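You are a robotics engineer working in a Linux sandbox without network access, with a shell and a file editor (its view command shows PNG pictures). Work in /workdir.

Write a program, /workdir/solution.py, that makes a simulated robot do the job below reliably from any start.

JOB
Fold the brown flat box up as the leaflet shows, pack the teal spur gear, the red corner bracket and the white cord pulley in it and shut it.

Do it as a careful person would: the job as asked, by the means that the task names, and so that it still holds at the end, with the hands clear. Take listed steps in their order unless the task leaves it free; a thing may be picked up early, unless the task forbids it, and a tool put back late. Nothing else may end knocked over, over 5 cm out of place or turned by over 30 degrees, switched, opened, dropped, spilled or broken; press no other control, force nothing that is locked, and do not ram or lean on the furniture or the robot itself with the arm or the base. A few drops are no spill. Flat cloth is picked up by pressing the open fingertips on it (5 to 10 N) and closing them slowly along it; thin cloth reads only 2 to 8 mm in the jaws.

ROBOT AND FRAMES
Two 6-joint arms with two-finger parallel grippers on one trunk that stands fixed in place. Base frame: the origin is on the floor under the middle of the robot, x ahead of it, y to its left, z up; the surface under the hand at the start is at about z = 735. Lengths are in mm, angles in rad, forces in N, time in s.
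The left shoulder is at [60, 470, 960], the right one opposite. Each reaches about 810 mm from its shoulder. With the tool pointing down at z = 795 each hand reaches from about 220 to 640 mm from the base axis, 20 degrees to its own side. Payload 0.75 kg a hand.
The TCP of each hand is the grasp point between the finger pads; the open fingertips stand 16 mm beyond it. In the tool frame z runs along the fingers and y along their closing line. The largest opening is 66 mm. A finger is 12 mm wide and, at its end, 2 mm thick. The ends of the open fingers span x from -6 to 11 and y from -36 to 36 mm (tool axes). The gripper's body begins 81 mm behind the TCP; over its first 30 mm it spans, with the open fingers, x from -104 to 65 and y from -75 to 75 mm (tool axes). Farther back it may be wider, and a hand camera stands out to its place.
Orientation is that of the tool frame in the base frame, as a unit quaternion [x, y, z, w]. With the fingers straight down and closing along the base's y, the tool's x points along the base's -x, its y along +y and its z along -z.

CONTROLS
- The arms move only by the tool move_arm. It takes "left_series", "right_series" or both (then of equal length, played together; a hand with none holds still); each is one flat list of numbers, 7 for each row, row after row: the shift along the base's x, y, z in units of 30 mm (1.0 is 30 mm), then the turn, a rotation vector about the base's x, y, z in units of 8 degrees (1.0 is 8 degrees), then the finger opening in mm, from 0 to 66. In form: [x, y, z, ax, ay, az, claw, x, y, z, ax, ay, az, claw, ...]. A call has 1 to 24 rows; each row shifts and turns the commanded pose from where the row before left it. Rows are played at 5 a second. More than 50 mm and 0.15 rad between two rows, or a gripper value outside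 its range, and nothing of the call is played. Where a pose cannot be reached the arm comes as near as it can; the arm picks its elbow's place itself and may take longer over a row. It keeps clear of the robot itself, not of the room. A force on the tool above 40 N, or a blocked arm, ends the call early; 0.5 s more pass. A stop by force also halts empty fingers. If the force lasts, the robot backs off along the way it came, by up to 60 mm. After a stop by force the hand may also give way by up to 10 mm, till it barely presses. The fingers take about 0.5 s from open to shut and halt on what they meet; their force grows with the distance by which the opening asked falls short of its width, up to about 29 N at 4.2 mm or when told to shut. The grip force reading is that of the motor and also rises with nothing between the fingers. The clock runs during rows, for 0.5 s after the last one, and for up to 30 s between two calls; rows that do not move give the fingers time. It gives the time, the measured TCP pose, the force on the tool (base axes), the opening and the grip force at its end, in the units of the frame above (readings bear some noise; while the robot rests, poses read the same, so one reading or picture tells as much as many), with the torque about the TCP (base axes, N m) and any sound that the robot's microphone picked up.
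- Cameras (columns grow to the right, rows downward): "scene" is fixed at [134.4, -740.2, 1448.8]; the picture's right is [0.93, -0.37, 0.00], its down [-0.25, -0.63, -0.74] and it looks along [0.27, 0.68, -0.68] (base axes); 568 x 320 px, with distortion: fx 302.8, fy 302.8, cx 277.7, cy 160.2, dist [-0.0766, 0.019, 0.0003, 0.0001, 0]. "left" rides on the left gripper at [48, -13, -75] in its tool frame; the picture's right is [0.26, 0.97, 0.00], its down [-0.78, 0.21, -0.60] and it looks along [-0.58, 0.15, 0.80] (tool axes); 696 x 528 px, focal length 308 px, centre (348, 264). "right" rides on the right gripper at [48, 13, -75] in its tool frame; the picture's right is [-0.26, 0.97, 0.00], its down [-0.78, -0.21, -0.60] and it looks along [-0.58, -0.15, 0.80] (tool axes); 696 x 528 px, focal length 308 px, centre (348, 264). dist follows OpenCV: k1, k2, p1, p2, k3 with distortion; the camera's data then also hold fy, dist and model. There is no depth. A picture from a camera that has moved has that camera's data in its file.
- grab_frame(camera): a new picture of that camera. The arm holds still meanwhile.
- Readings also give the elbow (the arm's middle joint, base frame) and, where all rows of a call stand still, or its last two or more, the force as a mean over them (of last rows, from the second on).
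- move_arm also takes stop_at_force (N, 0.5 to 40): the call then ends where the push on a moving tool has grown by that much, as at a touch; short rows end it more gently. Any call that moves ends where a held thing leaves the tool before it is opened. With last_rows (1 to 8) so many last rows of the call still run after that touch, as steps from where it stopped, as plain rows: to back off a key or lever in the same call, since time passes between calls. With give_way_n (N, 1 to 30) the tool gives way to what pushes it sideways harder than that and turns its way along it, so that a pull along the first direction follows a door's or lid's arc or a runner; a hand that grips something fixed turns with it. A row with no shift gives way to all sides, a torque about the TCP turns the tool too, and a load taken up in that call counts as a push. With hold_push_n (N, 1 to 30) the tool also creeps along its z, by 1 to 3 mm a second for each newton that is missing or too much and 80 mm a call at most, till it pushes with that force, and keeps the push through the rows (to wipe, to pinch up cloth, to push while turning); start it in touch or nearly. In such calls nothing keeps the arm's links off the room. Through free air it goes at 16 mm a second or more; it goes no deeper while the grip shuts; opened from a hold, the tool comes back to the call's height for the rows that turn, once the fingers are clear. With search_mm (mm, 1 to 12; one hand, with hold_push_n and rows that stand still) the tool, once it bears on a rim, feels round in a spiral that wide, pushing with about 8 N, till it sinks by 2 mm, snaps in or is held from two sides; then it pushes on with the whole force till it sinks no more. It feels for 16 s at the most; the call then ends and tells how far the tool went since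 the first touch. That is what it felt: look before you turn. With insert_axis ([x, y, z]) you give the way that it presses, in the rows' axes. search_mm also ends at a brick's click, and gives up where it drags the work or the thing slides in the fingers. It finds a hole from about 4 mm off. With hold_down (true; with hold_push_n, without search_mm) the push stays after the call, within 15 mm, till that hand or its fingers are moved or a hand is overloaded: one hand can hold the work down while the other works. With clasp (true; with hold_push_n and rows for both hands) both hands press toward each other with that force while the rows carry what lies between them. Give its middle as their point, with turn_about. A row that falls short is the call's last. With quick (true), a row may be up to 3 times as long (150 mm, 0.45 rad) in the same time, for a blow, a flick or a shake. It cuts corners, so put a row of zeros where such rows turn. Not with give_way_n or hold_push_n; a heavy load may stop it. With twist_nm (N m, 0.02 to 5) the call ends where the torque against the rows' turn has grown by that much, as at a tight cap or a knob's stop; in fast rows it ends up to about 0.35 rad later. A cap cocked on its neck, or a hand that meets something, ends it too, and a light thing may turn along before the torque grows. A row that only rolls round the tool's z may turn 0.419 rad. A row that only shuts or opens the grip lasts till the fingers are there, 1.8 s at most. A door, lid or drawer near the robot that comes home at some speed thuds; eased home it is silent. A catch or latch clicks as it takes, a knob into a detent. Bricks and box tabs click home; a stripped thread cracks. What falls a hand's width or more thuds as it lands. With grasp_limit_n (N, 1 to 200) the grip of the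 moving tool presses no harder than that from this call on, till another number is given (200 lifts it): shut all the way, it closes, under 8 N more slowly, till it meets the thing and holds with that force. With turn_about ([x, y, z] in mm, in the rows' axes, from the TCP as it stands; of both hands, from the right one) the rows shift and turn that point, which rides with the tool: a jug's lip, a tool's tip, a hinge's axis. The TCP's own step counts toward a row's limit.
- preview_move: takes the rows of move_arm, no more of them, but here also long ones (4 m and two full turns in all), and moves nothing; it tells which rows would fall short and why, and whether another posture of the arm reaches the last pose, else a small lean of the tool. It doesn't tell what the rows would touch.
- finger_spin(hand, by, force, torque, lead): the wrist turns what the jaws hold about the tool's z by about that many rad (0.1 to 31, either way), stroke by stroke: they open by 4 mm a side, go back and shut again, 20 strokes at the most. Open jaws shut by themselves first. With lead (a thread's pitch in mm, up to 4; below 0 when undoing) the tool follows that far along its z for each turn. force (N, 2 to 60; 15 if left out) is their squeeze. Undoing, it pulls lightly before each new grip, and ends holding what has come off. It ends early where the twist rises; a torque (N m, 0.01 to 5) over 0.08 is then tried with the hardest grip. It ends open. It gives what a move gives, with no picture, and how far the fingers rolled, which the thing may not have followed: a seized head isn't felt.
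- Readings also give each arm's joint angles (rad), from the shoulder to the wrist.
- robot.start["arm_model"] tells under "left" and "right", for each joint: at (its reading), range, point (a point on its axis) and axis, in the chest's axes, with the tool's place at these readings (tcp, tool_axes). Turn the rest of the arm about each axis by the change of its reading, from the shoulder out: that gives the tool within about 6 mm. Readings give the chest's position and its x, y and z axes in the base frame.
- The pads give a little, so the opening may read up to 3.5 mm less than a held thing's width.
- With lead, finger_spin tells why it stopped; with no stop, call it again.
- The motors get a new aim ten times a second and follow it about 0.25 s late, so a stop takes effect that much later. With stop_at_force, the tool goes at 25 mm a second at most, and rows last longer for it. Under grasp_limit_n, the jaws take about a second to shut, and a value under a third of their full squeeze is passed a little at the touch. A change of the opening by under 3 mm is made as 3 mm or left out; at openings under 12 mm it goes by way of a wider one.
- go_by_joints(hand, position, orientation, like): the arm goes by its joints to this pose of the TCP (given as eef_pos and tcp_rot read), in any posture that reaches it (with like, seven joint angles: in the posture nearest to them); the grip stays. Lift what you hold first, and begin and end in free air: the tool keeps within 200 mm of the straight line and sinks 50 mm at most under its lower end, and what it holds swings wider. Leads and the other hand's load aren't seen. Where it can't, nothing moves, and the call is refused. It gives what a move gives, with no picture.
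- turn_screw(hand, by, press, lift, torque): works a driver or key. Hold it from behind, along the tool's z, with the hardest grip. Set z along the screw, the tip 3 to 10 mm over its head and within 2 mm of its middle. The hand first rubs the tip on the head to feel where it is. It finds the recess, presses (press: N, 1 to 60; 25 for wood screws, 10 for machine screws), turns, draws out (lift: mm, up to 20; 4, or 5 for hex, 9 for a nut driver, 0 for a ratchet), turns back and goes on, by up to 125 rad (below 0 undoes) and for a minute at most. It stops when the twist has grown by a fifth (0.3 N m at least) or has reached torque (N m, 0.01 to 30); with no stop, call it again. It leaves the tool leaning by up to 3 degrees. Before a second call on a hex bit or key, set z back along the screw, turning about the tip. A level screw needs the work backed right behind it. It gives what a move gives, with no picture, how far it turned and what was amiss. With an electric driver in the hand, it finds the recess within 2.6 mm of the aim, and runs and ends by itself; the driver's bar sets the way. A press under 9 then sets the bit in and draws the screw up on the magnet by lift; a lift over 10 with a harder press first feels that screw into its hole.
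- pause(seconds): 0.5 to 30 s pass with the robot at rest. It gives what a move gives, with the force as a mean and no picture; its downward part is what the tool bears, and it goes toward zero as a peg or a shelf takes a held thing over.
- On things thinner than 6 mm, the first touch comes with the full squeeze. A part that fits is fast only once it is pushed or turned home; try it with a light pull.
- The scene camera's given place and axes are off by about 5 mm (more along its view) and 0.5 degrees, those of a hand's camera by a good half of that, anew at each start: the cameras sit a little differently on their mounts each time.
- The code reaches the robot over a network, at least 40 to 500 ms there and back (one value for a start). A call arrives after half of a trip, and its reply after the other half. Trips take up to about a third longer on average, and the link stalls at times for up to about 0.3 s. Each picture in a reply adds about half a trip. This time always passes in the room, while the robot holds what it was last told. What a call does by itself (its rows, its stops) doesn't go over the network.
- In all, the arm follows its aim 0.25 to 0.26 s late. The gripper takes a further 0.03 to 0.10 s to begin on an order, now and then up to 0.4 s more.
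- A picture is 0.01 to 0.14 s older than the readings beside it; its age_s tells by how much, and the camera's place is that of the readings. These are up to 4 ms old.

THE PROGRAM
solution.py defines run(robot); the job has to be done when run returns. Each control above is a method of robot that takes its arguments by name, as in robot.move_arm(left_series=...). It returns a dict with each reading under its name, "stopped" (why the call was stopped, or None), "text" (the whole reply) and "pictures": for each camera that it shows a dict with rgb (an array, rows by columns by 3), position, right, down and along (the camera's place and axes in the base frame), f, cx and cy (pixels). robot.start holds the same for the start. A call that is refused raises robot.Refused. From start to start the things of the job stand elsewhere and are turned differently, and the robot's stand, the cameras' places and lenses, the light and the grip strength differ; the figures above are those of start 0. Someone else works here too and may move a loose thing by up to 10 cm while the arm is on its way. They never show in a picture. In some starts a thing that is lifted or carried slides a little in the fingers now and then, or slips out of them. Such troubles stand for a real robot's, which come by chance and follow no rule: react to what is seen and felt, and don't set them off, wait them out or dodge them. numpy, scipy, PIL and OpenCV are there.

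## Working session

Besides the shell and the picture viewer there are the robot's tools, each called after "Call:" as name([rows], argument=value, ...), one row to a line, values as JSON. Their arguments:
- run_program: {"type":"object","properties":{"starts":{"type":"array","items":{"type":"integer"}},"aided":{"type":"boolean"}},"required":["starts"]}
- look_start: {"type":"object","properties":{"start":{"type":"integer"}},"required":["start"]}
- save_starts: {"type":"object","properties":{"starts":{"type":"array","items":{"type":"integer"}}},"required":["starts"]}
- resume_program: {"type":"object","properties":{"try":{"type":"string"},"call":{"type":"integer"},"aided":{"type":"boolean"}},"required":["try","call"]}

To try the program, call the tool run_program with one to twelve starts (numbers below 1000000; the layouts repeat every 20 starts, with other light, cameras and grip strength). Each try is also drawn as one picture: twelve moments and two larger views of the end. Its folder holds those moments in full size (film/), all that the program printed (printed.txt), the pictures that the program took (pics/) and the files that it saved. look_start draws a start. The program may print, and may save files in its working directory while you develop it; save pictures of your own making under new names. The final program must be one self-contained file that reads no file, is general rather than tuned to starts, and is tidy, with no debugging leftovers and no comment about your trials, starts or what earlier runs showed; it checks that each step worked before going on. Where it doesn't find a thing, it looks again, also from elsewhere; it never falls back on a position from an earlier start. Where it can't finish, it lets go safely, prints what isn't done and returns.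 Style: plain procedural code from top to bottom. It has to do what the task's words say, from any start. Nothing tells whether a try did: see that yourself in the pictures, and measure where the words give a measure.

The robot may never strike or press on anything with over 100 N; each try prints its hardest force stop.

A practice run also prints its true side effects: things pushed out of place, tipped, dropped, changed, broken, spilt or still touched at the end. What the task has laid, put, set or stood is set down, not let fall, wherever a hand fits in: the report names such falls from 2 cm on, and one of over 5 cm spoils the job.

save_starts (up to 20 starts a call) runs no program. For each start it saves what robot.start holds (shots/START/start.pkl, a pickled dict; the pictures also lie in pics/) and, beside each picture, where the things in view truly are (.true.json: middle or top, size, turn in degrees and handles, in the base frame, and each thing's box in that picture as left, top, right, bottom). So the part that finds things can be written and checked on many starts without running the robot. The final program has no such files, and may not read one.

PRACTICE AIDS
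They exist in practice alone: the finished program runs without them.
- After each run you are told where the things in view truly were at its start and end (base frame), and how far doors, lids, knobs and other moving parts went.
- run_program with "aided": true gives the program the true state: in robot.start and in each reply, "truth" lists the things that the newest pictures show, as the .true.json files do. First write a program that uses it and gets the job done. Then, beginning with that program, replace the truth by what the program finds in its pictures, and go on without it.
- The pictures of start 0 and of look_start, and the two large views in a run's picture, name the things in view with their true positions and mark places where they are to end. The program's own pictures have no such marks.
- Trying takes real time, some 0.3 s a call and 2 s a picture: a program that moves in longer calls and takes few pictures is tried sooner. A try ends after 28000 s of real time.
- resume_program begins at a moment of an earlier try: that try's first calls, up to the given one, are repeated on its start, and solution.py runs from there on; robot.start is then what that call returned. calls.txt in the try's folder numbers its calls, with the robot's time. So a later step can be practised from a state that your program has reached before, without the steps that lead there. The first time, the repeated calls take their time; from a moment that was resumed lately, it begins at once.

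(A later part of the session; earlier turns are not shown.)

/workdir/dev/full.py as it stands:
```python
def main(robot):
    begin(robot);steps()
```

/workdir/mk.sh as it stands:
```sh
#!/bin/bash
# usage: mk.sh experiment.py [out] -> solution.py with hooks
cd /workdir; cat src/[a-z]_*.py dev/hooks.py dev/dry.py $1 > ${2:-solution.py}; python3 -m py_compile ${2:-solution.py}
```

```bash
cd /workdir && cat src/i_parts.py dev/hooks.py; ./mk.sh dev/full.py
```

```text
# ---------------------------------------------------------------- the three parts

# name: length, width, height of the outline that shows, place in the box
PARTS = {
    'red corner bracket': (56, 30, 6, (0, -40)),
    'teal spur gear': (47, 47, 5, (-30, 16)),
    'white cord pulley': (42, 42, 16, (34, 16)),
}
CELL = 5.0
GRIP_HEIGHT = 4.0
PACKING_LEAN = 14


def part_mask(view, name):
    r, g, b = np.moveaxis(view.rgb + 4, 2, 0)
    if 'teal' in name:
        mask = (r < 0.55 * g) & (b > 0.7 * g) & (g > 30)
    elif 'red' in name:
        mask = (r > 2 * g) & (b > 0.85 * g) & (r > 40)
    else:
        ground = view.mat + view.card
        around = cv2.blur(ground * g, (121, 121)) / (cv2.blur(ground, (121, 121)) + 1e-6)
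        mask = (r > 0.88 * g) & (r < 1.18 * g) & (b > 0.8 * g) & (b < 1.15 * g) & (g > 1.3 * around)
    return cv2.morphologyEx(mask.astype(np.uint8), cv2.MORPH_CLOSE, np.ones((5, 5)))


def on_level(view, uv, height):
    """Where the rays through these pixels of a hand's view meet a level plane over the table."""
    R, place = camera(view, S.x)
    rays = np.c_[(uv - view.centre) / view.focal, np.ones(len(uv))] @ R.T
    return (place + rays * (TABLE + height - place[2]) / np.minimum(rays[:, 2:], -0.05))[:, :2]


def see_part(view, name):
    """The patch of a view that is most like this part: its place, its heading and how far it is from whole."""
    length, width, height, _ = PARTS[name]
    patches = []
    for contour in cv2.findContours(part_mask(view, name), cv2.RETR_EXTERNAL, cv2.CHAIN_APPROX_NONE)[0]:
        if cv2.contourArea(contour) < 120:
            continue
        rim = contour[:, 0].astype(float)
        middle, (a, b), turn = cv2.minAreaRect(on_level(view, rim, height).astype(np.float32))
        outward = rim - rim.mean(0)
        ring = rim + outward * (0.35 + 3 / (np.linalg.norm(outward, axis=1)[:, None] + 1e-6))
        misfit = abs(max(a, b) - length) + abs(min(a, b) - width)
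        hidden = np.mean(sample(view.free, rim + 0.1 * outward, 0) == 0)
        if (misfit < 30 and max(a, b) < length + 16 and sample(view.mat + view.card, ring, 0).mean() > 0.4
                and 150 < middle[0] < 780 and -250 < middle[1] < 480):
            patches.append(SimpleNamespace(place=np.array([*middle, TABLE]), heading=turn + 90 * (a < b),
                                           flaw=misfit + 100 * hidden))
    return min(patches, key=lambda patch: patch.flaw, default=None)


def survey():
    """Look over the table's left half: where the parts lie, and where there is bare mat or card."""
    S.parts, mat, card = {}, 0, 0
    for x, y, yaw in ((290, 300, -75), (290, 130, -70), (430, 170, -45), (450, 260, -15)):
        go_to('left', aim([x, y, TABLE + 215], tool(yaw), OPEN), 200)
        view = snap('left')
        mat, card = mat + from_above(view, view.mat, 0, CELL)[0], card + from_above(view, view.card, 3, CELL)[0]
        for name in PARTS:
            seen = [p for p in (see_part(view, name), S.parts.get(name)) if p]
            if seen:
                S.parts[name] = min(seen, key=lambda patch: patch.flaw)
    S.cells = np.stack(np.meshgrid(*from_above(view, view.mat, 0, CELL)[1:], indexing='ij'), -1)
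    S.mat, S.card = cv2.morphologyEx((mat > 0.7).astype(np.uint8), cv2.MORPH_OPEN, np.ones((5, 5))) > 0, card > 0.7
    return len(S.parts) == len(PARTS)


def on_plate(tip, R):
    """How far the gripper's body would come into the room that the robot's own base plate needs."""
    corners = np.array([(x, side * y, -96) for x, y in ((-106, 23), (-22, 75), (22, 75), (66, 24)) for side in (1, -1)])
    x, _, z = (tip + corners @ R.T).T
    return max(0, np.minimum(186 - x, 843 - z).max())


def grip_axes(name, part):
    """Tool axes for taking a part: the closing line level, across a flat side or clear of the other parts."""
    radial, choices = heading('left', part.place), []
    if 'bracket' in name:
        turns = [((part.heading + 90 * k - radial + 180) % 360 - 180, 14 * (k % 2)) for k in range(4)]
    else:
        turns = [(turn, 0) for turn in range(-75, 76, 15)]
    others = [p.place for n, p in S.parts.items() if n != name]
    for (turn, cost), lean in ((t, lean) for t in turns for lean in (PACKING_LEAN, 20, 26, 32, 38)):
        R = tool(radial + turn, lean, radial + turn)
        if abs(turn) <= 105 and all(reachable('left', part.place + z * UP, R) for z in (0, 60)):
            fingers = [part.place + side * 38 * R[:, 1] for side in (1, -1)]
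            crowding = sum(max(0, 42 - np.linalg.norm(f - p)) for f in fingers for p in others)
            choices.append((cost + lean + 0.05 * abs(turn) + crowding + 3 * on_plate(part.place, R), lean, R))
    return min(choices, key=lambda choice: choice[0])[1:] if choices else (None, None)


def holding(name):
    return S.reply['left_opening'] > 20


def pick(name):
    """Take a part with the left hand, looking again from close by.  Gives the tool's lean, or None."""
    for _ in range(6):
        if name not in S.parts:
            survey()
            continue
        part = S.parts.pop(name)
        lean, R = grip_axes(name, part)
        if R is None:
            continue
        go_to('left', aim(part.place + 80 * UP, R, OPEN), 110)
        near = see_part(snap('left'), name)
        if near and np.linalg.norm(near.place - part.place) < 25:
            part = near
            lean, R = grip_axes(name, part)
            if R is None:
                continue
            move(free=True, left=aim(part.place + 40 * UP, R, OPEN))
            near = see_part(snap('left'), name)
        if near is None:
            continue
        S.parts[name] = near
        turned = abs((near.heading - part.heading + 90) % 180 - 90) * ('bracket' in name)
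        if np.linalg.norm(near.place - part.place) > 8 or turned > 12:
            continue
        low = near.place + (GRIP_HEIGHT + 3 * inside(near.place)) * UP
        move(step=8, left=[aim(low + 25 * UP, R, OPEN), aim(low, R, OPEN)])
        rep(('down', name, lean), 'left')
        move(wait=3, left=aim(low, R, 0))
        rep(('gripped', S.reply['left_opening']), 'left')
        if holding(name) and move(step=10, carrying=True, left=aim(low + 20 * UP, R, 0)) and holding(name):
            return lean
        move(wait=2, left=aim(*S.aim['left'][:2], OPEN))
    return None


def set_down(name, place, R, height):
    """Carry the part in the left hand to a place, lower it till it stands and let go."""
    width = S.reply['left_opening']
    low = place + GRIP_HEIGHT * UP
    arrived = (go_to('left', aim(low + 14 * UP, R, 0), height, carrying=True)
               and move(step=3, carrying=True, left=aim(low, R, 0, -2 * UP)) and holding(name))
    rep(('set', name, arrived, S.reply['left_opening']), 'left')
    place, R = S.aim['left'][:2]
    grip = min(OPEN, width + 11)
    move(wait=2, left=aim(place, R, grip))
    move(step=15, left=aim([*place[:2], max(place[2], TABLE + 80)], R, grip))
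    S.parts[name].place = np.array([*place[:2], TABLE])
    return arrived


def inside(place):
    x, y, _ = in_box(place)
    return abs(x) < 88 and abs(y) < 85


def clearance_from(mask):
    """For each cell of the table's map, the distance to the nearest marked one."""
    return cv2.distanceTransform((~mask).astype(np.uint8), cv2.DIST_L2, 5) * CELL


def cell_of(points):
    return np.round((np.asarray(points)[..., :2] - S.cells[0, 0]) / CELL).astype(np.int32)


def swept(start, goal, extra=None):
    """The cells that the box covers on its way to a pose, and an extra outline there."""
    mask, x = np.zeros(S.mat.shape, np.uint8), S.x.copy()
    for x[BOX] in route(start, goal):
        cv2.fillConvexPoly(mask, cv2.convexHull(cell_of(placed(x, EDGE, EDGE_PANEL))[:, ::-1].copy()), 1)
    if extra:
        cv2.fillConvexPoly(mask, cell_of(np.array(extra) @ rot_z(goal[2])[:2, :2].T + goal[:2])[:, ::-1].copy(), 1)
    return mask > 0


def free_spot(name, now, later):
    """The place on the mat that has most room for this part, off the zone needed now and, if it can be, later."""
    distances = {n: np.linalg.norm(S.cells - p.place[:2], axis=2) for n, p in S.parts.items()}
    table = S.mat | (np.min(list(distances.values()), 0) < 48)
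    table = cv2.morphologyEx(table.astype(np.uint8), cv2.MORPH_CLOSE, np.ones((3, 3))) > 0
    room, level = clearance_from(~table), clearance_from(~(table | S.card))
    reach = np.linalg.norm(S.cells - SHOULDER['left'][:2], axis=2)
    ahead = np.clip(cell_of(S.cells + (S.cells - SHOULDER['left'][:2]) * (55 / (reach + 1))[..., None]), 0,
                    np.array(reach.shape) - 1)
    others = np.min([d for n, d in distances.items() if n != name], 0)
    margin = np.min([room - 35, clearance_from(now) - 38, others - 60, 620 - reach, reach - 280,
                     20 * level[ahead[..., 0], ahead[..., 1]] - 1], 0)
    score = np.minimum(margin, 12) + 0.2 * np.minimum(clearance_from(later), 50) - 0.01 * distances[name]
    best = np.unravel_index(score.argmax(), score.shape)
    return np.array([*S.cells[best], TABLE]) if margin[best] > -4 else None


def shift_part(name, now, later):
    """Put a part on a free spot, where it is out of the way and within easy reach."""
    for _ in range(3):
        lean = pick(name)
        if lean is None:
            return False
        spot = free_spot(name, now, later)
        say('spot', name, spot)
        if spot is None:
            set_down(name, S.parts[name].place, S.aim['left'][1], 20)
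            return False
        radial = heading('left', spot)
        if set_down(name, spot, tool(radial, lean, radial), 30 if angle('far side') < 10 else 75):
            S.parts[name].heading = radial
            return True
    return False


def clear_away(now, later):
    """Move the parts that lie in the zone where the box is about to be worked on."""
    room = clearance_from(now)
    for _ in range(4):
        if len(S.parts) < len(PARTS) and not survey():
            continue
        in_way = [name for name, part in S.parts.items() if room[tuple(cell_of(part.place))] < PARTS[name][0] / 2 + 7]
        say('in way', in_way, parts_report())
        if not in_way:
            return True
        for name in in_way:
            shift_part(name, now, later)
        survey()
    return False


def pack(name):
    """Set a part down in its place in the box."""
    for _ in range(4):
        if name in S.parts and grip_axes(name, S.parts[name])[0] != PACKING_LEAN:
            zone = swept(S.x[BOX], S.x[BOX])
            shift_part(name, zone, zone)
        lean = pick(name)
        if lean is None:
            return False
        if lean > PACKING_LEAN:
            set_down(name, S.parts[name].place, S.aim['left'][1], 20)
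        elif set_down(name, at(*PARTS[name][3], 3), box_tool(-90, lean, -90), 75):
            return True
    return False
# ---- development hooks
import pickle,time,os,copy
D=SimpleNamespace(log=[],calls=0,truth={},t0=time.time())
def fmt(v): return ','.join(f'{x:.1f}' for x in v)
def say(*a):
    with open('dbg.txt','a') as f: print(*[fmt(x) if isinstance(x,np.ndarray) else (round(x,1) if isinstance(x,float) else x) for x in a],file=f)
class Spy:
    def __init__(s,r): s.r=r;s.start=r.start;s.Refused=r.Refused;s.note(r.start)
    def note(s,r):
        D.fresh={t['name']:t for t in r.get('truth') or []};D.truth.update(D.fresh)
    def __getattr__(s,n):
        def f(**k):
            r=getattr(s.r,n)(**k);D.calls+=1;s.note(r)
            extra=[l for l in r.get('text','').split('\n') if not l.startswith(('left_','right_','chest','time_s','right joints','left joints','stops so far'))]
            if n=='move_arm' and (extra or r['stopped']): say('  !',D.calls,r['stopped'],' '.join(extra)[:200])
            if n=='grab_frame': D.pic=r['pictures'][k['camera']]
            return r
        return f
TN={'far side':'left side','near side':'right side','far front ear':'left front ear','far back ear':'left back ear','near front ear':'right front ear','near back ear':'right back ear','far wing':'left lid wing','near wing':'right lid wing','flap':'lid flap'}
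def tang(n):
    t=D.truth.get('brown flat box '+TN.get(n,n));return t['now'] if t else 0.
def abbr(n): return ''.join(w[0] for w in n.split()).upper() if n!='flap' else 'FL'
def tbox():
    b=D.truth.get('brown flat box');return np.array([*b['centre'][:2],(b['yaw']+360)%360-180]) if b else np.zeros(3)
def state():
    b=D.truth.get('brown flat box',{})
    return f"T[{','.join('%.0f'%v for v in tbox())}{' tilt%s'%b['tilt'] if b.get('tilt') else ''} "+' '.join(f"{abbr(n)}{tang(n):.0f}{'' if 'brown flat box '+TN.get(n,n) in D.fresh else '?'}" for n in NAMES[1:] if abs(tang(n))>1.5)+']'
def est(): return f"E[{fmt(S.x[BOX]/[1,1,DEG])} "+' '.join(f"{abbr(n)}{angle(n):.0f}" for n in NAMES[1:] if abs(angle(n))>1.5)+']'
def rep(tag,*hs): say(tag,*[f"{h[0]} {fmt(in_box(where(h)))} e {fmt(box_axes().T@(S.aim[h][0]-where(h)))} F{np.linalg.norm(S.reply[h+'_wrist_force']):.0f}" for h in hs],state())
def snapshot(): return copy.deepcopy({k:v for k,v in vars(S).items() if k!='robot' and k!='reply'})|{'reply':{k:v for k,v in S.reply.items() if k not in('pictures','arm_model')}}
_snap=snap
def snap(name):
    v=_snap(name);D.log.append(dict(name=name,pic=D.pic,S=snapshot(),truth=copy.deepcopy(D.truth),call=D.calls));return v
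_fit=fit
def fit(view,*a):
    t=time.time();r=_fit(view,*a)
    if D.verbose: say(f' fit#{len(D.log)-1}',view.name,round(r,2)*100,est(),state())
    return r
D.verbose=True
def checkpoint(name):
    pickle.dump((snapshot(),D.truth),open(f'cp_{name}.pkl','wb'));say('== checkpoint',name,'call',D.calls)
def restore(robot,path):
    s,t=pickle.load(open(path,'rb'));S.felt={h:np.array([0,0,2.5]) for h in HANDS};vars(S).update(s);S.clicked=False;S.robot=robot;S.reply=robot.start;D.truth={**t,**D.truth}
def run(robot):
    try: main(Spy(robot))
    finally: pickle.dump(D.log,open('log.pkl','wb'));say('real',round(time.time()-D.t0),'calls',D.calls)
def cheat():
    "estimate := truth + gauge offset"
    S.x[BOX]=(tbox()+D.gauge)*[1,1,DEG]
    for n in NAMES[1:]: S.x[INDEX[n]]=tang(n)*DEG
D.gauge=np.array([3.4,-5.3,0])
def peek(hand,x,y,turn=0,lean=20,toward=0,dist=250,z=25):
    t=at(x,y,z);r=heading(hand,t);go_to(hand,view_of(hand,t,tool(r+turn,lean,r+toward),dist));v=snap(hand);say('peek',len(D.log)-1,state());return v
_learn_lag=learn_lag
def learn_lag(h):
    A=lag_terms(h,S.angles[h],S.way[h]);miss=inverse(h,*S.command[h])-read_angles(h)-A@S.lag[h];d=jacobian(h,S.angles[h])@miss
    if np.linalg.norm(d[:3])>4.5: say('  lag miss',h,d[:3],d[3:]/DEG)
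    _learn_lag(h)
_take_over=take_over
def take_over(h):
    _take_over(h);say('  take over',h,S.command[h][0]-read_pose(h)[0])
def parts_report():
    return ' | '.join(f"{n.split()[-1][:4]} {fmt(S.parts[n].place[:2]) if n in S.parts else None} {S.parts[n].flaw if n in S.parts else 0:.0f} T{D.truth[n]['centre'] if n in D.truth else None}" for n in PARTS)
def steps(first=0,last=99):
    D.verbose=False
    for i,(what,step) in list(enumerate(STEPS))[first:last]:
        say('#### STEP',i,what,'t',S.reply['time_s'],'real',round(time.time()-D.t0))
        try: ok=step()
        except Exception as e:
            import traceback;say('EXC',traceback.format_exc()[-600:]);ok=False
        say('#### RESULT',i,ok,est(),state());checkpoint(f's{i}')
        if not ok: return False
    return True
```

Call:
run_program(starts=[0,2,4,7,11,12,14,15,16,17,18,19], aided=true)

```text
start 0: the program ran to its end; ended at 1318 s after 492 calls; force stops 0; side effects: none; picture: runs/052_start0/film.png
truly, at the start (base frame, mm): brown flat box middle [399.0, -103.0, 736.0], turned -178.0 degrees; teal spur gear middle [566.0, 233.0, 743.0], turned -23.0 degrees; brown flat box inside top [399.0, -104.0, 738.0], turned -178.0 degrees; red corner bracket middle [398.0, 203.0, 743.0], turned -174.0 degrees; white cord pulley middle [473.0, 208.0, 743.0], turned -98.0 degrees; brown flat box right front ear middle [277.0, 6.0, 736.0], turned to -0.0 degrees (shut 90.0, open 0.0); brown flat box right side middle [281.0, -107.0, 736.0], turned to 0.0 degrees (shut 90.0, open 0.0); brown flat box front wall middle [395.0, 11.0, 736.0], turned to -0.0 degrees (shut 90.0, open 0.0); brown flat box inner wall middle [392.0, 70.0, 736.0], turned to -0.0 degrees (shut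 90.0, open 0.0); brown flat box wall top middle [393.0, 40.0, 736.0], turned to -0.0 degrees (shut 90.0, open 0.0); brown flat box right back ear middle [285.0, -219.0, 736.0], turned to 0.0 degrees (shut 90.0, open 0.0); brown flat box back wall middle [403.0, -216.0, 736.0], turned to -0.0 degrees (shut 90.0, open 0.0); brown flat box left front ear middle [513.0, 14.0, 736.0], turned to -0.0 degrees (shut 90.0, open 0.0); brown flat box left side middle [517.0, -98.0, 736.0], turned to 0.0 degrees (shut 90.0, open 0.0); brown flat box left back ear middle [521.0, -211.0, 736.0], turned to 0.0 degrees (shut 90.0, open 0.0); brown flat box right lid wing middle [299.0, -331.0, 736.0], turned to 0.0 degrees (shut 90.0, open 0.0)
truly, at the end (base frame, mm): brown flat box back wall middle [365.0, -105.0, 763.0], turned to 87.7 degrees (shut 90.0, open 0.0); brown flat box wall top middle [372.0, 66.0, 790.0], turned to 84.3 degrees (shut 90.0, open 0.0); brown flat box front wall middle [372.0, 69.0, 763.0], turned to 89.5 degrees (shut 90.0, open 0.0); brown flat box inner wall middle [372.0, 62.0, 764.0], turned to 94.9 degrees (shut 90.0, open 0.0); brown flat box lid flap middle [371.0, 58.0, 767.0], turned to 87.2 degrees (shut 90.0, open 0.0); brown flat box lid middle [368.0, -25.0, 789.0], turned to 92.6 degrees (shut 90.0, open 0.0); brown flat box right lid wing middle [284.0, -18.0, 769.0], turned to 96.3 degrees (shut 90.0, open 0.0); brown flat box right side middle [277.0, -14.0, 763.0], turned to 89.3 degrees (shut 90.0, open 0.0); brown flat box left lid wing middle [453.0, -25.0, 769.0], turned to 97.6 degrees (shut 90.0, open 0.0); brown flat box left side middle [460.0, -21.0, 763.0], turned to 89.3 degrees (shut 90.0, open 0.0)
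truly, parts that move: brown flat box right front ear turns from 90 (shut) to 0 (open) degrees: -0 at the start, -24.5 to 147.3 on the way, 89.6 at the end; brown flat box right side turns from 90 (shut) to 0 (open) degrees: 0 at the start, 0 to 145.2 on the way, 89.3 at the end; brown flat box front wall turns from 90 (shut) to 0 (open) degrees: -0 at the start, -0.7 to 90.5 on the way, 89.5 at the end; brown flat box inner wall turns from 90 (shut) to 0 (open) degrees: -0 at the start, -0 to 132.7 on the way, 94.9 at the end; brown flat box wall top turns from 90 (shut) to 0 (open) degrees: -0 at the start, -0.1 to 84.6 on the way, 84.3 at the end; brown flat box right back ear turns from 90 (shut) to 0 (open) degrees: 0 at the start, -24.4 to 146.7 on the way, 89.6 at the end; brown flat box back wall turns from 90 (shut) to 0 (open) degrees: -0 at the start, -1.2 to 90.5 on the way, 87.7 at the end; brown flat box left front ear turns from 90 (shut) to 0 (open) degrees: -0 at the start, -30.1 to 146.8 on the way, 89.6 at the end

start 2: the program ran to its end; ended at 1228 s after 485 calls; force stops 0; side effects: none; picture: runs/052_start2/film.png
truly, at the start (base frame, mm): brown flat box middle [450.0, -174.0, 736.0], turned 177.0 degrees; teal spur gear middle [376.0, 187.0, 743.0], turned -83.0 degrees; brown flat box inside top [450.0, -175.0, 738.0], turned 177.0 degrees; red corner bracket middle [464.0, 91.0, 743.0], turned -105.0 degrees; white cord pulley middle [568.0, 148.0, 743.0], turned 25.0 degrees; brown flat box inner wall middle [458.0, -1.0, 736.0], turned to -0.0 degrees (shut 90.0, open 0.0); brown flat box right side middle [332.0, -168.0, 736.0], turned to 0.0 degrees (shut 90.0, open 0.0); brown flat box right front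 ear middle [337.0, -55.0, 736.0], turned to -0.0 degrees (shut 90.0, open 0.0); brown flat box wall top middle [457.0, -31.0, 736.0], turned to -0.0 degrees (shut 90.0, open 0.0); brown flat box right back ear middle [326.0, -280.0, 736.0], turned to 0.0 degrees (shut 90.0, open 0.0); brown flat box front wall middle [455.0, -60.0, 736.0], turned to -0.0 degrees (shut 90.0, open 0.0); brown flat box back wall middle [444.0, -287.0, 736.0], turned to -0.0 degrees (shut 90.0, open 0.0); brown flat box left side middle [568.0, -179.0, 736.0], turned to 0.0 degrees (shut 90.0, open 0.0); brown flat box right lid wing middle [331.0, -393.0, 736.0], turned to 0.0 degrees (shut 90.0, open 0.0); brown flat box left front ear middle [573.0, -67.0, 736.0], turned to -0.0 degrees (shut 90.0, open 0.0); brown flat box lid middle [439.0, -395.0, 736.0], turned to 0.0 degrees (shut 90.0, open 0.0)
truly, at the end (base frame, mm): brown flat box right back ear middle [307.0, -90.0, 763.0], turned to 89.5 degrees (shut 90.0, open 0.0); brown flat box back wall middle [369.0, -97.0, 763.0], turned to 87.7 degrees (shut 90.0, open 0.0); brown flat box wall top middle [376.0, 74.0, 790.0], turned to 90.3 degrees (shut 90.0, open 0.0); brown flat box front wall middle [377.0, 78.0, 763.0], turned to 89.5 degrees (shut 90.0, open 0.0); brown flat box inner wall middle [376.0, 71.0, 763.0], turned to 88.9 degrees (shut 90.0, open 0.0); brown flat box lid flap middle [376.0, 66.0, 765.0], turned to 86.6 degrees (shut 90.0, open 0.0); brown flat box lid middle [373.0, -16.0, 788.0], turned to 93.2 degrees (shut 90.0, open 0.0); brown flat box right lid wing middle [288.0, -9.0, 768.0], turned to 95.0 degrees (shut 90.0, open 0.0); brown flat box right side middle [281.0, -5.0, 763.0], turned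 to 89.4 degrees (shut 90.0, open 0.0); brown flat box left lid wing middle [457.0, -17.0, 768.0], turned to 96.2 degrees (shut 90.0, open 0.0); brown flat box left side middle [465.0, -13.0, 763.0], turned to 89.4 degrees (shut 90.0, open 0.0)
truly, parts that move: brown flat box inner wall turns from 90 (shut) to 0 (open) degrees: -0 at the start, -0 to 114.6 on the way, 88.9 at the end; brown flat box right side turns from 90 (shut) to 0 (open) degrees: 0 at the start, 0 to 147.5 on the way, 89.4 at the end; brown flat box right front ear turns from 90 (shut) to 0 (open) degrees: -0 at the start, -30.3 to 146.9 on the way, 89.6 at the end; brown flat box wall top turns from 90 (shut) to 0 (open) degrees: -0 at the start, -0.1 to 91.1 on the way, 90.3 at the end; brown flat box right back ear turns from 90 (shut) to 0 (open) degrees: 0 at the start, -30.2 to 147 on the way, 89.5 at the end; brown flat box front wall turns from 90 (shut) to 0 (open) degrees: -0 at the start, -1.2 to 90.5 on the way, 89.5 at the end; brown flat box back wall turns from 90 (shut) to 0 (open) degrees: -0 at the start, -1.5 to 90.5 on the way, 87.7 at the end; brown flat box left side turns from 90 (shut) to 0 (open) degrees: 0 at the start, 0 to 147.4 on the way, 89.4 at the end

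start 4: the program ran to its end; ended at 1274 s after 518 calls; force stops 0; side effects: none; picture: runs/052_start4/film.png
truly, at the start (base frame, mm): brown flat box middle [474.0, -172.0, 736.0], turned 160.0 degrees; teal spur gear middle [355.0, 204.0, 743.0], turned 53.0 degrees; brown flat box inside top [473.0, -174.0, 738.0], turned 160.0 degrees; red corner bracket middle [306.0, 21.0, 743.0], turned 19.0 degrees; white cord pulley middle [537.0, 82.0, 743.0], turned 159.0 degrees; brown flat box back wall middle [434.0, -279.0, 736.0], turned to -0.0 degrees (shut 90.0, open 0.0); brown flat box right back ear middle [324.0, -237.0, 736.0], turned to 0.0 degrees (shut 90.0, open 0.0); brown flat box right side middle [363.0, -131.0, 736.0], turned to 0.0 degrees (shut 90.0, open 0.0); brown flat box lid middle [397.0, -380.0, 736.0], turned to 0.0 degrees (shut 90.0, open 0.0); brown flat box left back ear middle [545.0, -319.0, 736.0], turned to 0.0 degrees (shut 90.0, open 0.0); brown flat box right lid wing middle [295.0, -345.0, 736.0], turned to 0.0 degrees (shut 90.0, open 0.0); brown flat box left side middle [585.0, -214.0, 736.0], turned to 0.0 degrees (shut 90.0, open 0.0); brown flat box left lid wing middle [496.0, -421.0, 736.0], turned to 0.0 degrees (shut 90.0, open 0.0); brown flat box front wall middle [514.0, -66.0, 736.0], turned to -0.0 degrees (shut 90.0, open 0.0); brown flat box right front ear middle [403.0, -26.0, 736.0], turned to -0.0 degrees (shut 90.0, open 0.0); brown flat box wall top middle [524.0, -38.0, 736.0], turned to -0.0 degrees (shut 90.0, open 0.0)
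truly, at the end (base frame, mm): brown flat box wall top middle [372.0, 176.0, 790.0], turned to 87.0 degrees (shut 90.0, open 0.0); brown flat box front wall middle [373.0, 179.0, 763.0], turned to 89.5 degrees (shut 90.0, open 0.0); brown flat box inner wall middle [372.0, 172.0, 764.0], turned to 92.2 degrees (shut 90.0, open 0.0); brown flat box lid flap middle [372.0, 167.0, 766.0], turned to 86.9 degrees (shut 90.0, open 0.0); brown flat box right lid wing middle [283.0, 93.0, 768.0], turned to 96.9 degrees (shut 90.0, open 0.0); brown flat box right side middle [276.0, 97.0, 763.0], turned to 89.4 degrees (shut 90.0, open 0.0); brown flat box lid middle [368.0, 85.0, 789.0], turned to 92.9 degrees (shut 90.0, open 0.0); brown flat box left lid wing middle [452.0, 84.0, 768.0], turned to 97.6 degrees (shut 90.0, open 0.0); brown flat box left side middle [460.0, 87.0, 763.0], turned to 89.4 degrees (shut 90.0, open 0.0); brown flat box back wall middle [363.0, 5.0, 763.0], turned to 87.7 degrees (shut 90.0, open 0.0)
truly, parts that move: brown flat box back wall turns from 90 (shut) to 0 (open) degrees: -0 at the start, -1.6 to 90.5 on the way, 87.7 at the end; brown flat box right back ear turns from 90 (shut) to 0 (open) degrees: 0 at the start, -24.6 to 146.3 on the way, 89.5 at the end; brown flat box right side turns from 90 (shut) to 0 (open) degrees: 0 at the start, 0 to 145.2 on the way, 89.4 at the end; brown flat box lid turns from 90 (shut) to 0 (open) degrees: 0 at the start, -0.6 to 92.9 on the way, 92.9 at the end; brown flat box left back ear turns from 90 (shut) to 0 (open) degrees: 0 at the start, -42.3 to 146.9 on the way, 89.5 at the end; brown flat box right lid wing turns from 90 (shut) to 0 (open) degrees: 0 at the start, -0.1 to 163.2 on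 the way, 96.9 at the end; brown flat box left side turns from 90 (shut) to 0 (open) degrees: 0 at the start, 0 to 150.4 on the way, 89.4 at the end; brown flat box left lid wing turns from 90 (shut) to 0 (open) degrees: 0 at the start, 0 to 164.4 on the way, 97.6 at the end

start 7: the program ran to its end; ended at 1152 s after 479 calls; force stops 0; side effects: none; picture: runs/052_start7/film.png
truly, at the start (base frame, mm): brown flat box middle [448.0, -131.0, 736.0], turned 177.0 degrees; teal spur gear middle [629.0, 121.0, 743.0], turned -133.0 degrees; brown flat box inside top [448.0, -133.0, 738.0], turned 177.0 degrees; red corner bracket middle [435.0, 132.0, 743.0], turned 83.0 degrees; white cord pulley middle [323.0, 256.0, 743.0], turned 12.0 degrees; brown flat box right side middle [330.0, -126.0, 736.0], turned to 0.0 degrees (shut 90.0, open 0.0); brown flat box inner wall middle [456.0, 41.0, 736.0], turned to -0.0 degrees (shut 90.0, open 0.0); brown flat box right front ear middle [335.0, -13.0, 736.0], turned to -0.0 degrees (shut 90.0, open 0.0); brown flat box wall top middle [454.0, 12.0, 736.0], turned to -0.0 degrees (shut 90.0, open 0.0); brown flat box right back ear middle [325.0, -238.0, 736.0], turned to 0.0 degrees (shut 90.0, open 0.0); brown flat box front wall middle [453.0, -18.0, 736.0], turned to -0.0 degrees (shut 90.0, open 0.0); brown flat box back wall middle [443.0, -244.0, 736.0], turned to -0.0 degrees (shut 90.0, open 0.0); brown flat box left side middle [566.0, -137.0, 736.0], turned to 0.0 degrees (shut 90.0, open 0.0); brown flat box left front ear middle [571.0, -24.0, 736.0], turned to -0.0 degrees (shut 90.0, open 0.0); brown flat box right lid wing middle [330.0, -351.0, 736.0], turned to 0.0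 degrees (shut 90.0, open 0.0); brown flat box lid middle [438.0, -352.0, 736.0], turned to 0.0 degrees (shut 90.0, open 0.0)
truly, at the end (base frame, mm): brown flat box right back ear middle [308.0, -89.0, 763.0], turned to 89.5 degrees (shut 90.0, open 0.0); brown flat box wall top middle [375.0, 76.0, 790.0], turned to 85.6 degrees (shut 90.0, open 0.0); brown flat box back wall middle [371.0, -95.0, 763.0], turned to 87.6 degrees (shut 90.0, open 0.0); brown flat box front wall middle [375.0, 80.0, 763.0], turned to 89.5 degrees (shut 90.0, open 0.0); brown flat box inner wall middle [374.0, 73.0, 764.0], turned to 93.6 degrees (shut 90.0, open 0.0); brown flat box lid flap middle [374.0, 68.0, 768.0], turned to 87.6 degrees (shut 90.0, open 0.0); brown flat box lid middle [373.0, -14.0, 790.0], turned to 92.1 degrees (shut 90.0, open 0.0); brown flat box right lid wing middle [288.0, -9.0, 769.0], turned to 97.0 degrees (shut 90.0, open 0.0); brown flat box right side middle [281.0, -5.0, 763.0], turned to 89.2 degrees (shut 90.0, open 0.0); brown flat box left lid wing middle [457.0, -13.0, 769.0], turned to 98.0 degrees (shut 90.0, open 0.0); brown flat box left side middle [465.0, -9.0, 763.0], turned to 89.2 degrees (shut 90.0, open 0.0)
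truly, parts that move: brown flat box right side turns from 90 (shut) to 0 (open) degrees: 0 at the start, 0 to 143.2 on the way, 89.2 at the end; brown flat box inner wall turns from 90 (shut) to 0 (open) degrees: -0 at the start, -0 to 123.4 on the way, 93.6 at the end; brown flat box right front ear turns from 90 (shut) to 0 (open) degrees: -0 at the start, -19 to 147 on the way, 89.6 at the end; brown flat box wall top turns from 90 (shut) to 0 (open) degrees: -0 at the start, -0.1 to 85.8 on the way, 85.6 at the end; brown flat box right back ear turns from 90 (shut) to 0 (open) degrees: 0 at the start, -19 to 146 on the way, 89.5 at the end; brown flat box front wall turns from 90 (shut) to 0 (open) degrees: -0 at the start, -1.1 to 90.7 on the way, 89.5 at the end; brown flat box back wall turns from 90 (shut) to 0 (open) degrees: -0 at the start, -1.2 to 90.5 on the way, 87.6 at the end; brown flat box left side turns from 90 (shut) to 0 (open) degrees: 0 at the start, 0 to 147.1 on the way, 89.2 at the end

start 11: the program ran to its end; ended at 1265 s after 466 calls; force stops 0; side effects: none; picture: runs/052_start11/film.png
truly, at the start (base frame, mm): brown flat box middle [416.0, -62.0, 736.0], turned 148.0 degrees; teal spur gear middle [484.0, 189.0, 743.0], turned -175.0 degrees; brown flat box inside top [415.0, -64.0, 738.0], turned 148.0 degrees; red corner bracket middle [310.0, 229.0, 743.0], turned 118.0 degrees; white cord pulley middle [400.0, 186.0, 743.0], turned 27.0 degrees; brown flat box right front ear middle [375.0, 96.0, 736.0], turned to -0.0 degrees (shut 90.0, open 0.0); brown flat box inner wall middle [507.0, 84.0, 736.0], turned to -0.0 degrees (shut 90.0, open 0.0); brown flat box right back ear middle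 [256.0, -95.0, 736.0], turned to 0.0 degrees (shut 90.0, open 0.0); brown flat box wall top middle [492.0, 59.0, 736.0], turned to -0.0 degrees (shut 90.0, open 0.0); brown flat box front wall middle [476.0, 34.0, 736.0], turned to -0.0 degrees (shut 90.0, open 0.0); brown flat box right side middle [316.0, 0.0, 736.0], turned to 0.0 degrees (shut 90.0, open 0.0); brown flat box back wall middle [356.0, -158.0, 736.0], turned to -0.0 degrees (shut 90.0, open 0.0); brown flat box right lid wing middle [206.0, -196.0, 736.0], turned to 0.0 degrees (shut 90.0, open 0.0); brown flat box lid middle [299.0, -250.0, 736.0], turned to -0.0 degrees (shut 90.0, open 0.0); brown flat box left back ear middle [456.0, -220.0, 736.0], turned to 0.0 degrees (shut 90.0, open 0.0); brown flat box left side middle [516.0, -125.0, 736.0], turned to -0.0 degrees (shut 90.0, open 0.0)
truly, at the end (base frame, mm): brown flat box right back ear middle [308.0, -93.0, 763.0], turned to 89.5 degrees (shut 90.0, open 0.0); brown flat box wall top middle [378.0, 71.0, 790.0], turned to 90.5 degrees (shut 90.0, open 0.0); brown flat box back wall middle [370.0, -100.0, 763.0], turned to 87.7 degrees (shut 90.0, open 0.0); brown flat box front wall middle [379.0, 74.0, 763.0], turned to 89.5 degrees (shut 90.0, open 0.0); brown flat box inner wall middle [378.0, 67.0, 763.0], turned to 88.7 degrees (shut 90.0, open 0.0); brown flat box lid flap middle [378.0, 63.0, 764.0], turned to 86.4 degrees (shut 90.0, open 0.0); brown flat box lid middle [374.0, -20.0, 788.0], turned to 93.3 degrees (shut 90.0, open 0.0); brown flat box right lid wing middle [290.0, -12.0, 767.0], turned to 96.9 degrees (shut 90.0, open 0.0); brown flat box right side middle [283.0, -8.0, 763.0], turned to 89.4 degrees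 (shut 90.0, open 0.0); brown flat box left lid wing middle [459.0, -21.0, 767.0], turned to 95.4 degrees (shut 90.0, open 0.0); brown flat box left side middle [466.0, -17.0, 763.0], turned to 89.4 degrees (shut 90.0, open 0.0)
truly, parts that move: brown flat box right front ear turns from 90 (shut) to 0 (open) degrees: -0 at the start, -25.1 to 146.5 on the way, 89.6 at the end; brown flat box inner wall turns from 90 (shut) to 0 (open) degrees: -0 at the start, -0 to 123.3 on the way, 88.7 at the end; brown flat box right back ear turns from 90 (shut) to 0 (open) degrees: 0 at the start, -25.1 to 147 on the way, 89.5 at the end; brown flat box wall top turns from 90 (shut) to 0 (open) degrees: -0 at the start, -0.1 to 90.8 on the way, 90.5 at the end; brown flat box front wall turns from 90 (shut) to 0 (open) degrees: -0 at the start, -1.6 to 90.5 on the way, 89.5 at the end; brown flat box right side turns from 90 (shut) to 0 (open) degrees: 0 at the start, 0 to 145.3 on the way, 89.4 at the end; brown flat box back wall turns from 90 (shut) to 0 (open) degrees: -0 at the start, -2 to 90.5 on the way, 87.7 at the end; brown flat box right lid wing turns from 90 (shut) to 0 (open) degrees: 0 at the start, 0 to 164.6 on the way, 96.9 at the end

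start 12: the program ran to its end; ended at 1123 s after 452 calls; force stops 0; side effects: none; picture: runs/052_start12/film.png
truly, at the start (base frame, mm): brown flat box middle [406.0, -68.0, 736.0], turned 167.0 degrees; teal spur gear middle [505.0, 209.0, 743.0], turned -57.0 degrees; brown flat box inside top [405.0, -69.0, 738.0], turned 167.0 degrees; red corner bracket middle [608.0, 279.0, 743.0], turned 165.0 degrees; white cord pulley middle [377.0, 234.0, 743.0], turned 77.0 degrees; brown flat box right side middle [291.0, -41.0, 736.0], turned to 0.0 degrees (shut 90.0, open 0.0); brown flat box right front ear middle [316.0, 68.0, 736.0], turned to -0.0 degrees (shut 90.0, open 0.0); brown flat box front wall middle [431.0, 43.0, 736.0], turned to -0.0 degrees (shut 90.0, open 0.0); brown flat box right back ear middle [265.0, -151.0, 736.0], turned to 0.0 degrees (shut 90.0, open 0.0); brown flat box wall top middle [438.0, 72.0, 736.0], turned to -0.0 degrees (shut 90.0, open 0.0); brown flat box back wall middle [380.0, -178.0, 736.0], turned to -0.0 degrees (shut 90.0, open 0.0); brown flat box inner wall middle [444.0, 100.0, 736.0], turned to -0.0 degrees (shut 90.0, open 0.0); brown flat box left side middle [521.0, -94.0, 736.0], turned to 0.0 degrees (shut 90.0, open 0.0); brown flat box left front ear middle [546.0, 15.0, 736.0], turned to -0.0 degrees (shut 90.0, open 0.0); brown flat box left back ear middle [496.0, -204.0, 736.0], turned to 0.0 degrees (shut 90.0, open 0.0); brown flat box right lid wing middle [250.0, -263.0, 736.0], turned to 0.0 degrees (shut 90.0, open 0.0)
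truly, at the end (base frame, mm): brown flat box right back ear middle [307.0, -82.0, 763.0], turned to 89.5 degrees (shut 90.0, open 0.0); brown flat box wall top middle [375.0, 83.0, 790.0], turned to 89.7 degrees (shut 90.0, open 0.0); brown flat box back wall middle [370.0, -88.0, 763.0], turned to 87.7 degrees (shut 90.0, open 0.0); brown flat box front wall middle [375.0, 86.0, 763.0], turned to 89.5 degrees (shut 90.0, open 0.0); brown flat box lid flap middle [374.0, 74.0, 764.0], turned to 86.3 degrees (shut 90.0, open 0.0); brown flat box lid middle [372.0, -8.0, 788.0], turned to 93.4 degrees (shut 90.0, open 0.0); brown flat box right lid wing middle [286.0, -2.0, 767.0], turned to 93.6 degrees (shut 90.0, open 0.0); brown flat box right side middle [280.0, 2.0, 763.0], turned to 89.5 degrees (shut 90.0, open 0.0); brown flat box left lid wing middle [457.0, -7.0, 767.0], turned to 96.6 degrees (shut 90.0, open 0.0); brown flat box left side middle [464.0, -3.0, 763.0], turned to 89.5 degrees (shut 90.0, open 0.0)
truly, parts that move: brown flat box right side turns from 90 (shut) to 0 (open) degrees: 0 at the start, 0 to 145.5 on the way, 89.5 at the end; brown flat box right front ear turns from 90 (shut) to 0 (open) degrees: -0 at the start, -25.6 to 146.8 on the way, 89.6 at the end; brown flat box front wall turns from 90 (shut) to 0 (open) degrees: -0 at the start, -0.4 to 90.6 on the way, 89.5 at the end; brown flat box right back ear turns from 90 (shut) to 0 (open) degrees: 0 at the start, -25.5 to 146.9 on the way, 89.5 at the end; brown flat box wall top turns from 90 (shut) to 0 (open) degrees: -0 at the start, -0.1 to 90.2 on the way, 89.7 at the end; brown flat box back wall turns from 90 (shut) to 0 (open) degrees: -0 at the start, -1.5 to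 90.5 on the way, 87.7 at the end; brown flat box inner wall turns from 90 (shut) to 0 (open) degrees: -0 at the start, -0 to 120.8 on the way, 89.5 at the end; brown flat box left side turns from 90 (shut) to 0 (open) degrees: 0 at the start, 0 to 148.4 on the way, 89.5 at the end

start 14: the program ran to its end; ended at 1263 s after 490 calls; force stops 0; side effects: none; picture: runs/052_start14/film.png
truly, at the start (base frame, mm): brown flat box middle [342.0, -94.0, 736.0], turned -179.0 degrees; teal spur gear middle [551.0, 82.0, 743.0], turned 81.0 degrees; brown flat box inside top [342.0, -95.0, 738.0], turned -179.0 degrees; red corner bracket middle [461.0, 141.0, 743.0], turned 18.0 degrees; white cord pulley middle [349.0, 231.0, 743.0], turned 33.0 degrees; brown flat box inner wall middle [338.0, 79.0, 736.0], turned to -0.0 degrees (shut 90.0, open 0.0); brown flat box wall top middle [339.0, 49.0, 736.0], turned to -0.0 degrees (shut 90.0, open 0.0); brown flat box right side middle [224.0, -96.0, 736.0], turned to 0.0 degrees (shut 90.0, open 0.0); brown flat box front wall middle [339.0, 20.0, 736.0], turned to -0.0 degrees (shut 90.0, open 0.0); brown flat box left front ear middle [457.0, 22.0, 736.0], turned to -0.0 degrees (shut 90.0, open 0.0); brown flat box right front ear middle [221.0, 16.0, 736.0], turned to -0.0 degrees (shut 90.0, open 0.0); brown flat box right back ear middle [227.0, -209.0, 736.0], turned to 0.0 degrees (shut 90.0, open 0.0); brown flat box back wall middle [345.0, -207.0, 736.0], turned to -0.0 degrees (shut 90.0, open 0.0); brown flat box left side middle [460.0, -91.0, 736.0], turned to 0.0 degrees (shut 90.0, open 0.0); brown flat box left back ear middle [463.0, -203.0, 736.0], turned to 0.0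 degrees (shut 90.0, open 0.0); brown flat box lid middle [347.0, -315.0, 736.0], turned to 0.0 degrees (shut 90.0, open 0.0)
truly, at the end (base frame, mm): brown flat box right back ear middle [316.0, -87.0, 763.0], turned to 89.5 degrees (shut 90.0, open 0.0); brown flat box wall top middle [376.0, 81.0, 789.0], turned to 92.0 degrees (shut 90.0, open 0.0); brown flat box back wall middle [378.0, -90.0, 763.0], turned to 87.7 degrees (shut 90.0, open 0.0); brown flat box front wall middle [376.0, 84.0, 763.0], turned to 89.5 degrees (shut 90.0, open 0.0); brown flat box inner wall middle [376.0, 77.0, 763.0], turned to 87.2 degrees (shut 90.0, open 0.0); brown flat box lid flap middle [376.0, 73.0, 763.0], turned to 86.0 degrees (shut 90.0, open 0.0); brown flat box right lid wing middle [292.0, -8.0, 767.0], turned to 96.2 degrees (shut 90.0, open 0.0); brown flat box lid middle [377.0, -10.0, 787.0], turned to 93.8 degrees (shut 90.0, open 0.0); brown flat box right side middle [285.0, -4.0, 763.0], turned to 89.5 degrees (shut 90.0, open 0.0); brown flat box left lid wing middle [462.0, -5.0, 767.0], turned to 97.0 degrees (shut 90.0, open 0.0); brown flat box left side middle [469.0, -1.0, 763.0], turned to 89.5 degrees (shut 90.0, open 0.0)
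truly, parts that move: brown flat box inner wall turns from 90 (shut) to 0 (open) degrees: -0 at the start, -0 to 111.2 on the way, 87.2 at the end; brown flat box wall top turns from 90 (shut) to 0 (open) degrees: -0 at the start, -0.2 to 92.2 on the way, 92 at the end; brown flat box right side turns from 90 (shut) to 0 (open) degrees: 0 at the start, 0 to 146 on the way, 89.5 at the end; brown flat box front wall turns from 90 (shut) to 0 (open) degrees: -0 at the start, -0.5 to 90.5 on the way, 89.5 at the end; brown flat box left front ear turns from 90 (shut) to 0 (open) degrees: -0 at the start, -34.7 to 147.1 on the way, 89.6 at the end; brown flat box right front ear turns from 90 (shut) to 0 (open) degrees: -0 at the start, -27.1 to 147 on the way, 89.6 at the end; brown flat box right back ear turns from 90 (shut) to 0 (open) degrees: 0 at the start, -27.1 to 146.8 on the way, 89.5 at the end; brown flat box back wall turns from 90 (shut) to 0 (open) degrees: -0 at the start, -1 to 90.5 on the way, 87.7 at the end

start 15: the program ran to its end; ended at 1192 s after 488 calls; force stops 0; side effects: none; picture: runs/052_start15/film.png
truly, at the start (base frame, mm): brown flat box middle [463.0, -79.0, 736.0], turned -170.0 degrees; teal spur gear middle [342.0, 183.0, 743.0], turned 145.0 degrees; brown flat box inside top [463.0, -81.0, 738.0], turned -170.0 degrees; red corner bracket middle [540.0, 184.0, 743.0], turned -164.0 degrees; white cord pulley middle [416.0, 157.0, 743.0], turned -87.0 degrees; brown flat box right side middle [347.0, -100.0, 736.0], turned to 0.0 degrees (shut 90.0, open 0.0); brown flat box right back ear middle [367.0, -211.0, 736.0], turned to 0.0 degrees (shut 90.0, open 0.0); brown flat box inner wall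 middle [433.0, 90.0, 736.0], turned to -0.0 degrees (shut 90.0, open 0.0); brown flat box right front ear middle [327.0, 11.0, 736.0], turned to -0.0 degrees (shut 90.0, open 0.0); brown flat box wall top middle [438.0, 61.0, 736.0], turned to -0.0 degrees (shut 90.0, open 0.0); brown flat box back wall middle [483.0, -191.0, 736.0], turned to -0.0 degrees (shut 90.0, open 0.0); brown flat box front wall middle [443.0, 32.0, 736.0], turned to -0.0 degrees (shut 90.0, open 0.0); brown flat box right lid wing middle [397.0, -320.0, 736.0], turned to 0.0 degrees (shut 90.0, open 0.0); brown flat box lid middle [502.0, -297.0, 736.0], turned to 0.0 degrees (shut 90.0, open 0.0); brown flat box left side middle [579.0, -59.0, 736.0], turned to 0.0 degrees (shut 90.0, open 0.0); brown flat box left front ear middle [560.0, 52.0, 736.0], turned to -0.0 degrees (shut 90.0, open 0.0)
truly, at the end (base frame, mm): brown flat box wall top middle [362.0, 87.0, 789.0], turned to 91.5 degrees (shut 90.0, open 0.0); brown flat box right back ear middle [309.0, -83.0, 763.0], turned to 89.5 degrees (shut 90.0, open 0.0); brown flat box front wall middle [362.0, 90.0, 763.0], turned to 89.5 degrees (shut 90.0, open 0.0); brown flat box inner wall middle [363.0, 83.0, 763.0], turned to 87.8 degrees (shut 90.0, open 0.0); brown flat box back wall middle [371.0, -84.0, 763.0], turned to 87.8 degrees (shut 90.0, open 0.0); brown flat box lid flap middle [363.0, 79.0, 761.0], turned to 85.5 degrees (shut 90.0, open 0.0); brown flat box right lid wing middle [282.0, -5.0, 766.0], turned to 95.4 degrees (shut 90.0, open 0.0); brown flat box lid middle [367.0, -3.0, 787.0], turned to 94.3 degrees (shut 90.0, open 0.0); brown flat box right side middle [275.0, -1.0, 763.0], turned to 89.6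 degrees (shut 90.0, open 0.0); brown flat box left lid wing middle [452.0, 4.0, 766.0], turned to 94.8 degrees (shut 90.0, open 0.0); brown flat box left side middle [458.0, 8.0, 763.0], turned to 89.6 degrees (shut 90.0, open 0.0)
truly, parts that move: brown flat box right side turns from 90 (shut) to 0 (open) degrees: 0 at the start, 0 to 143.4 on the way, 89.6 at the end; brown flat box right back ear turns from 90 (shut) to 0 (open) degrees: 0 at the start, -19.4 to 146.4 on the way, 89.5 at the end; brown flat box inner wall turns from 90 (shut) to 0 (open) degrees: -0 at the start, -0 to 111.8 on the way, 87.8 at the end; brown flat box right front ear turns from 90 (shut) to 0 (open) degrees: -0 at the start, -19.5 to 146.7 on the way, 89.6 at the end; brown flat box wall top turns from 90 (shut) to 0 (open) degrees: -0 at the start, -0.1 to 91.6 on the way, 91.5 at the end; brown flat box back wall turns from 90 (shut) to 0 (open) degrees: -0 at the start, -1.7 to 90.5 on the way, 87.8 at the end; brown flat box front wall turns from 90 (shut) to 0 (open) degrees: -0 at the start, -1.2 to 90.5 on the way, 89.5 at the end; brown flat box right lid wing turns from 90 (shut) to 0 (open) degrees: 0 at the start, -0.3 to 160.8 on the way, 95.4 at the end

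start 16: the program ran to its end; ended at 1153 s after 457 calls; force stops 0; side effects: none; picture: runs/052_start16/film.png
truly, at the start (base frame, mm): brown flat box middle [454.0, -75.0, 736.0], turned -172.0 degrees; teal spur gear middle [466.0, 289.0, 743.0], turned -171.0 degrees; brown flat box inside top [455.0, -77.0, 738.0], turned -172.0 degrees; red corner bracket middle [612.0, 173.0, 743.0], turned 174.0 degrees; white cord pulley middle [297.0, 248.0, 743.0], turned 102.0 degrees; brown flat box right side middle [337.0, -92.0, 736.0], turned to 0.0 degrees (shut 90.0, open 0.0); brown flat box right front ear middle [322.0, 20.0, 736.0], turned to -0.0 degrees (shut 90.0, open 0.0); brown flat box right back ear middle [353.0, -203.0, 736.0], turned to 0.0 degrees (shut 90.0, open 0.0); brown flat box front wall middle [439.0, 37.0, 736.0], turned to -0.0 degrees (shut 90.0, open 0.0); brown flat box back wall middle [470.0, -188.0, 736.0], turned to -0.0 degrees (shut 90.0, open 0.0); brown flat box wall top middle [435.0, 66.0, 736.0], turned to -0.0 degrees (shut 90.0, open 0.0); brown flat box inner wall middle [431.0, 96.0, 736.0], turned to -0.0 degrees (shut 90.0, open 0.0); brown flat box left side middle [572.0, -59.0, 736.0], turned to 0.0 degrees (shut 90.0, open 0.0); brown flat box right lid wing middle [379.0, -313.0, 736.0], turned to 0.0 degrees (shut 90.0, open 0.0); brown flat box left front ear middle [556.0, 52.0, 736.0], turned to -0.0 degrees (shut 90.0, open 0.0); brown flat box lid middle [485.0, -295.0, 736.0], turned to 0.0 degrees (shut 90.0, open 0.0)
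truly, at the end (base frame, mm): brown flat box back wall middle [386.0, -97.0, 763.0], turned to 87.7 degrees (shut 90.0, open 0.0); brown flat box wall top middle [388.0, 74.0, 790.0], turned to 88.1 degrees (shut 90.0, open 0.0); brown flat box front wall middle [388.0, 77.0, 763.0], turned to 89.5 degrees (shut 90.0, open 0.0); brown flat box inner wall middle [388.0, 70.0, 764.0], turned to 91.1 degrees (shut 90.0, open 0.0); brown flat box lid flap middle [387.0, 66.0, 764.0], turned to 86.5 degrees (shut 90.0, open 0.0); brown flat box right lid wing middle [300.0, -13.0, 767.0], turned to 91.7 degrees (shut 90.0, open 0.0); brown flat box lid middle [387.0, -17.0, 788.0], turned to 93.3 degrees (shut 90.0, open 0.0); brown flat box right side middle [295.0, -9.0, 763.0], turned to 89.4 degrees (shut 90.0, open 0.0); brown flat box left lid wing middle [472.0, -14.0, 767.0], turned to 96.5 degrees (shut 90.0, open 0.0); brown flat box left side middle [479.0, -10.0, 763.0], turned to 89.4 degrees (shut 90.0, open 0.0)
truly, parts that move: brown flat box right side turns from 90 (shut) to 0 (open) degrees: 0 at the start, 0 to 143.6 on the way, 89.4 at the end; brown flat box right front ear turns from 90 (shut) to 0 (open) degrees: -0 at the start, -20.3 to 146.5 on the way, 89.6 at the end; brown flat box right back ear turns from 90 (shut) to 0 (open) degrees: 0 at the start, -20.2 to 146.8 on the way, 89.6 at the end; brown flat box front wall turns from 90 (shut) to 0 (open) degrees: -0 at the start, -1.5 to 90.5 on the way, 89.5 at the end; brown flat box back wall turns from 90 (shut) to 0 (open) degrees: -0 at the start, -1.7 to 90.5 on the way, 87.7 at the end; brown flat box wall top turns from 90 (shut) to 0 (open) degrees: -0 at the start, -0.1 to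 88.4 on the way, 88.1 at the end; brown flat box inner wall turns from 90 (shut) to 0 (open) degrees: -0 at the start, -0 to 122 on the way, 91.1 at the end; brown flat box left side turns from 90 (shut) to 0 (open) degrees: 0 at the start, 0 to 149.3 on the way, 89.4 at the end

start 17: the program ran to its end; ended at 143 s after 96 calls; force stops 0; side effects: ob pulley on the floor; ob pulley was dropped, not set down; picture: runs/052_start17/film.png
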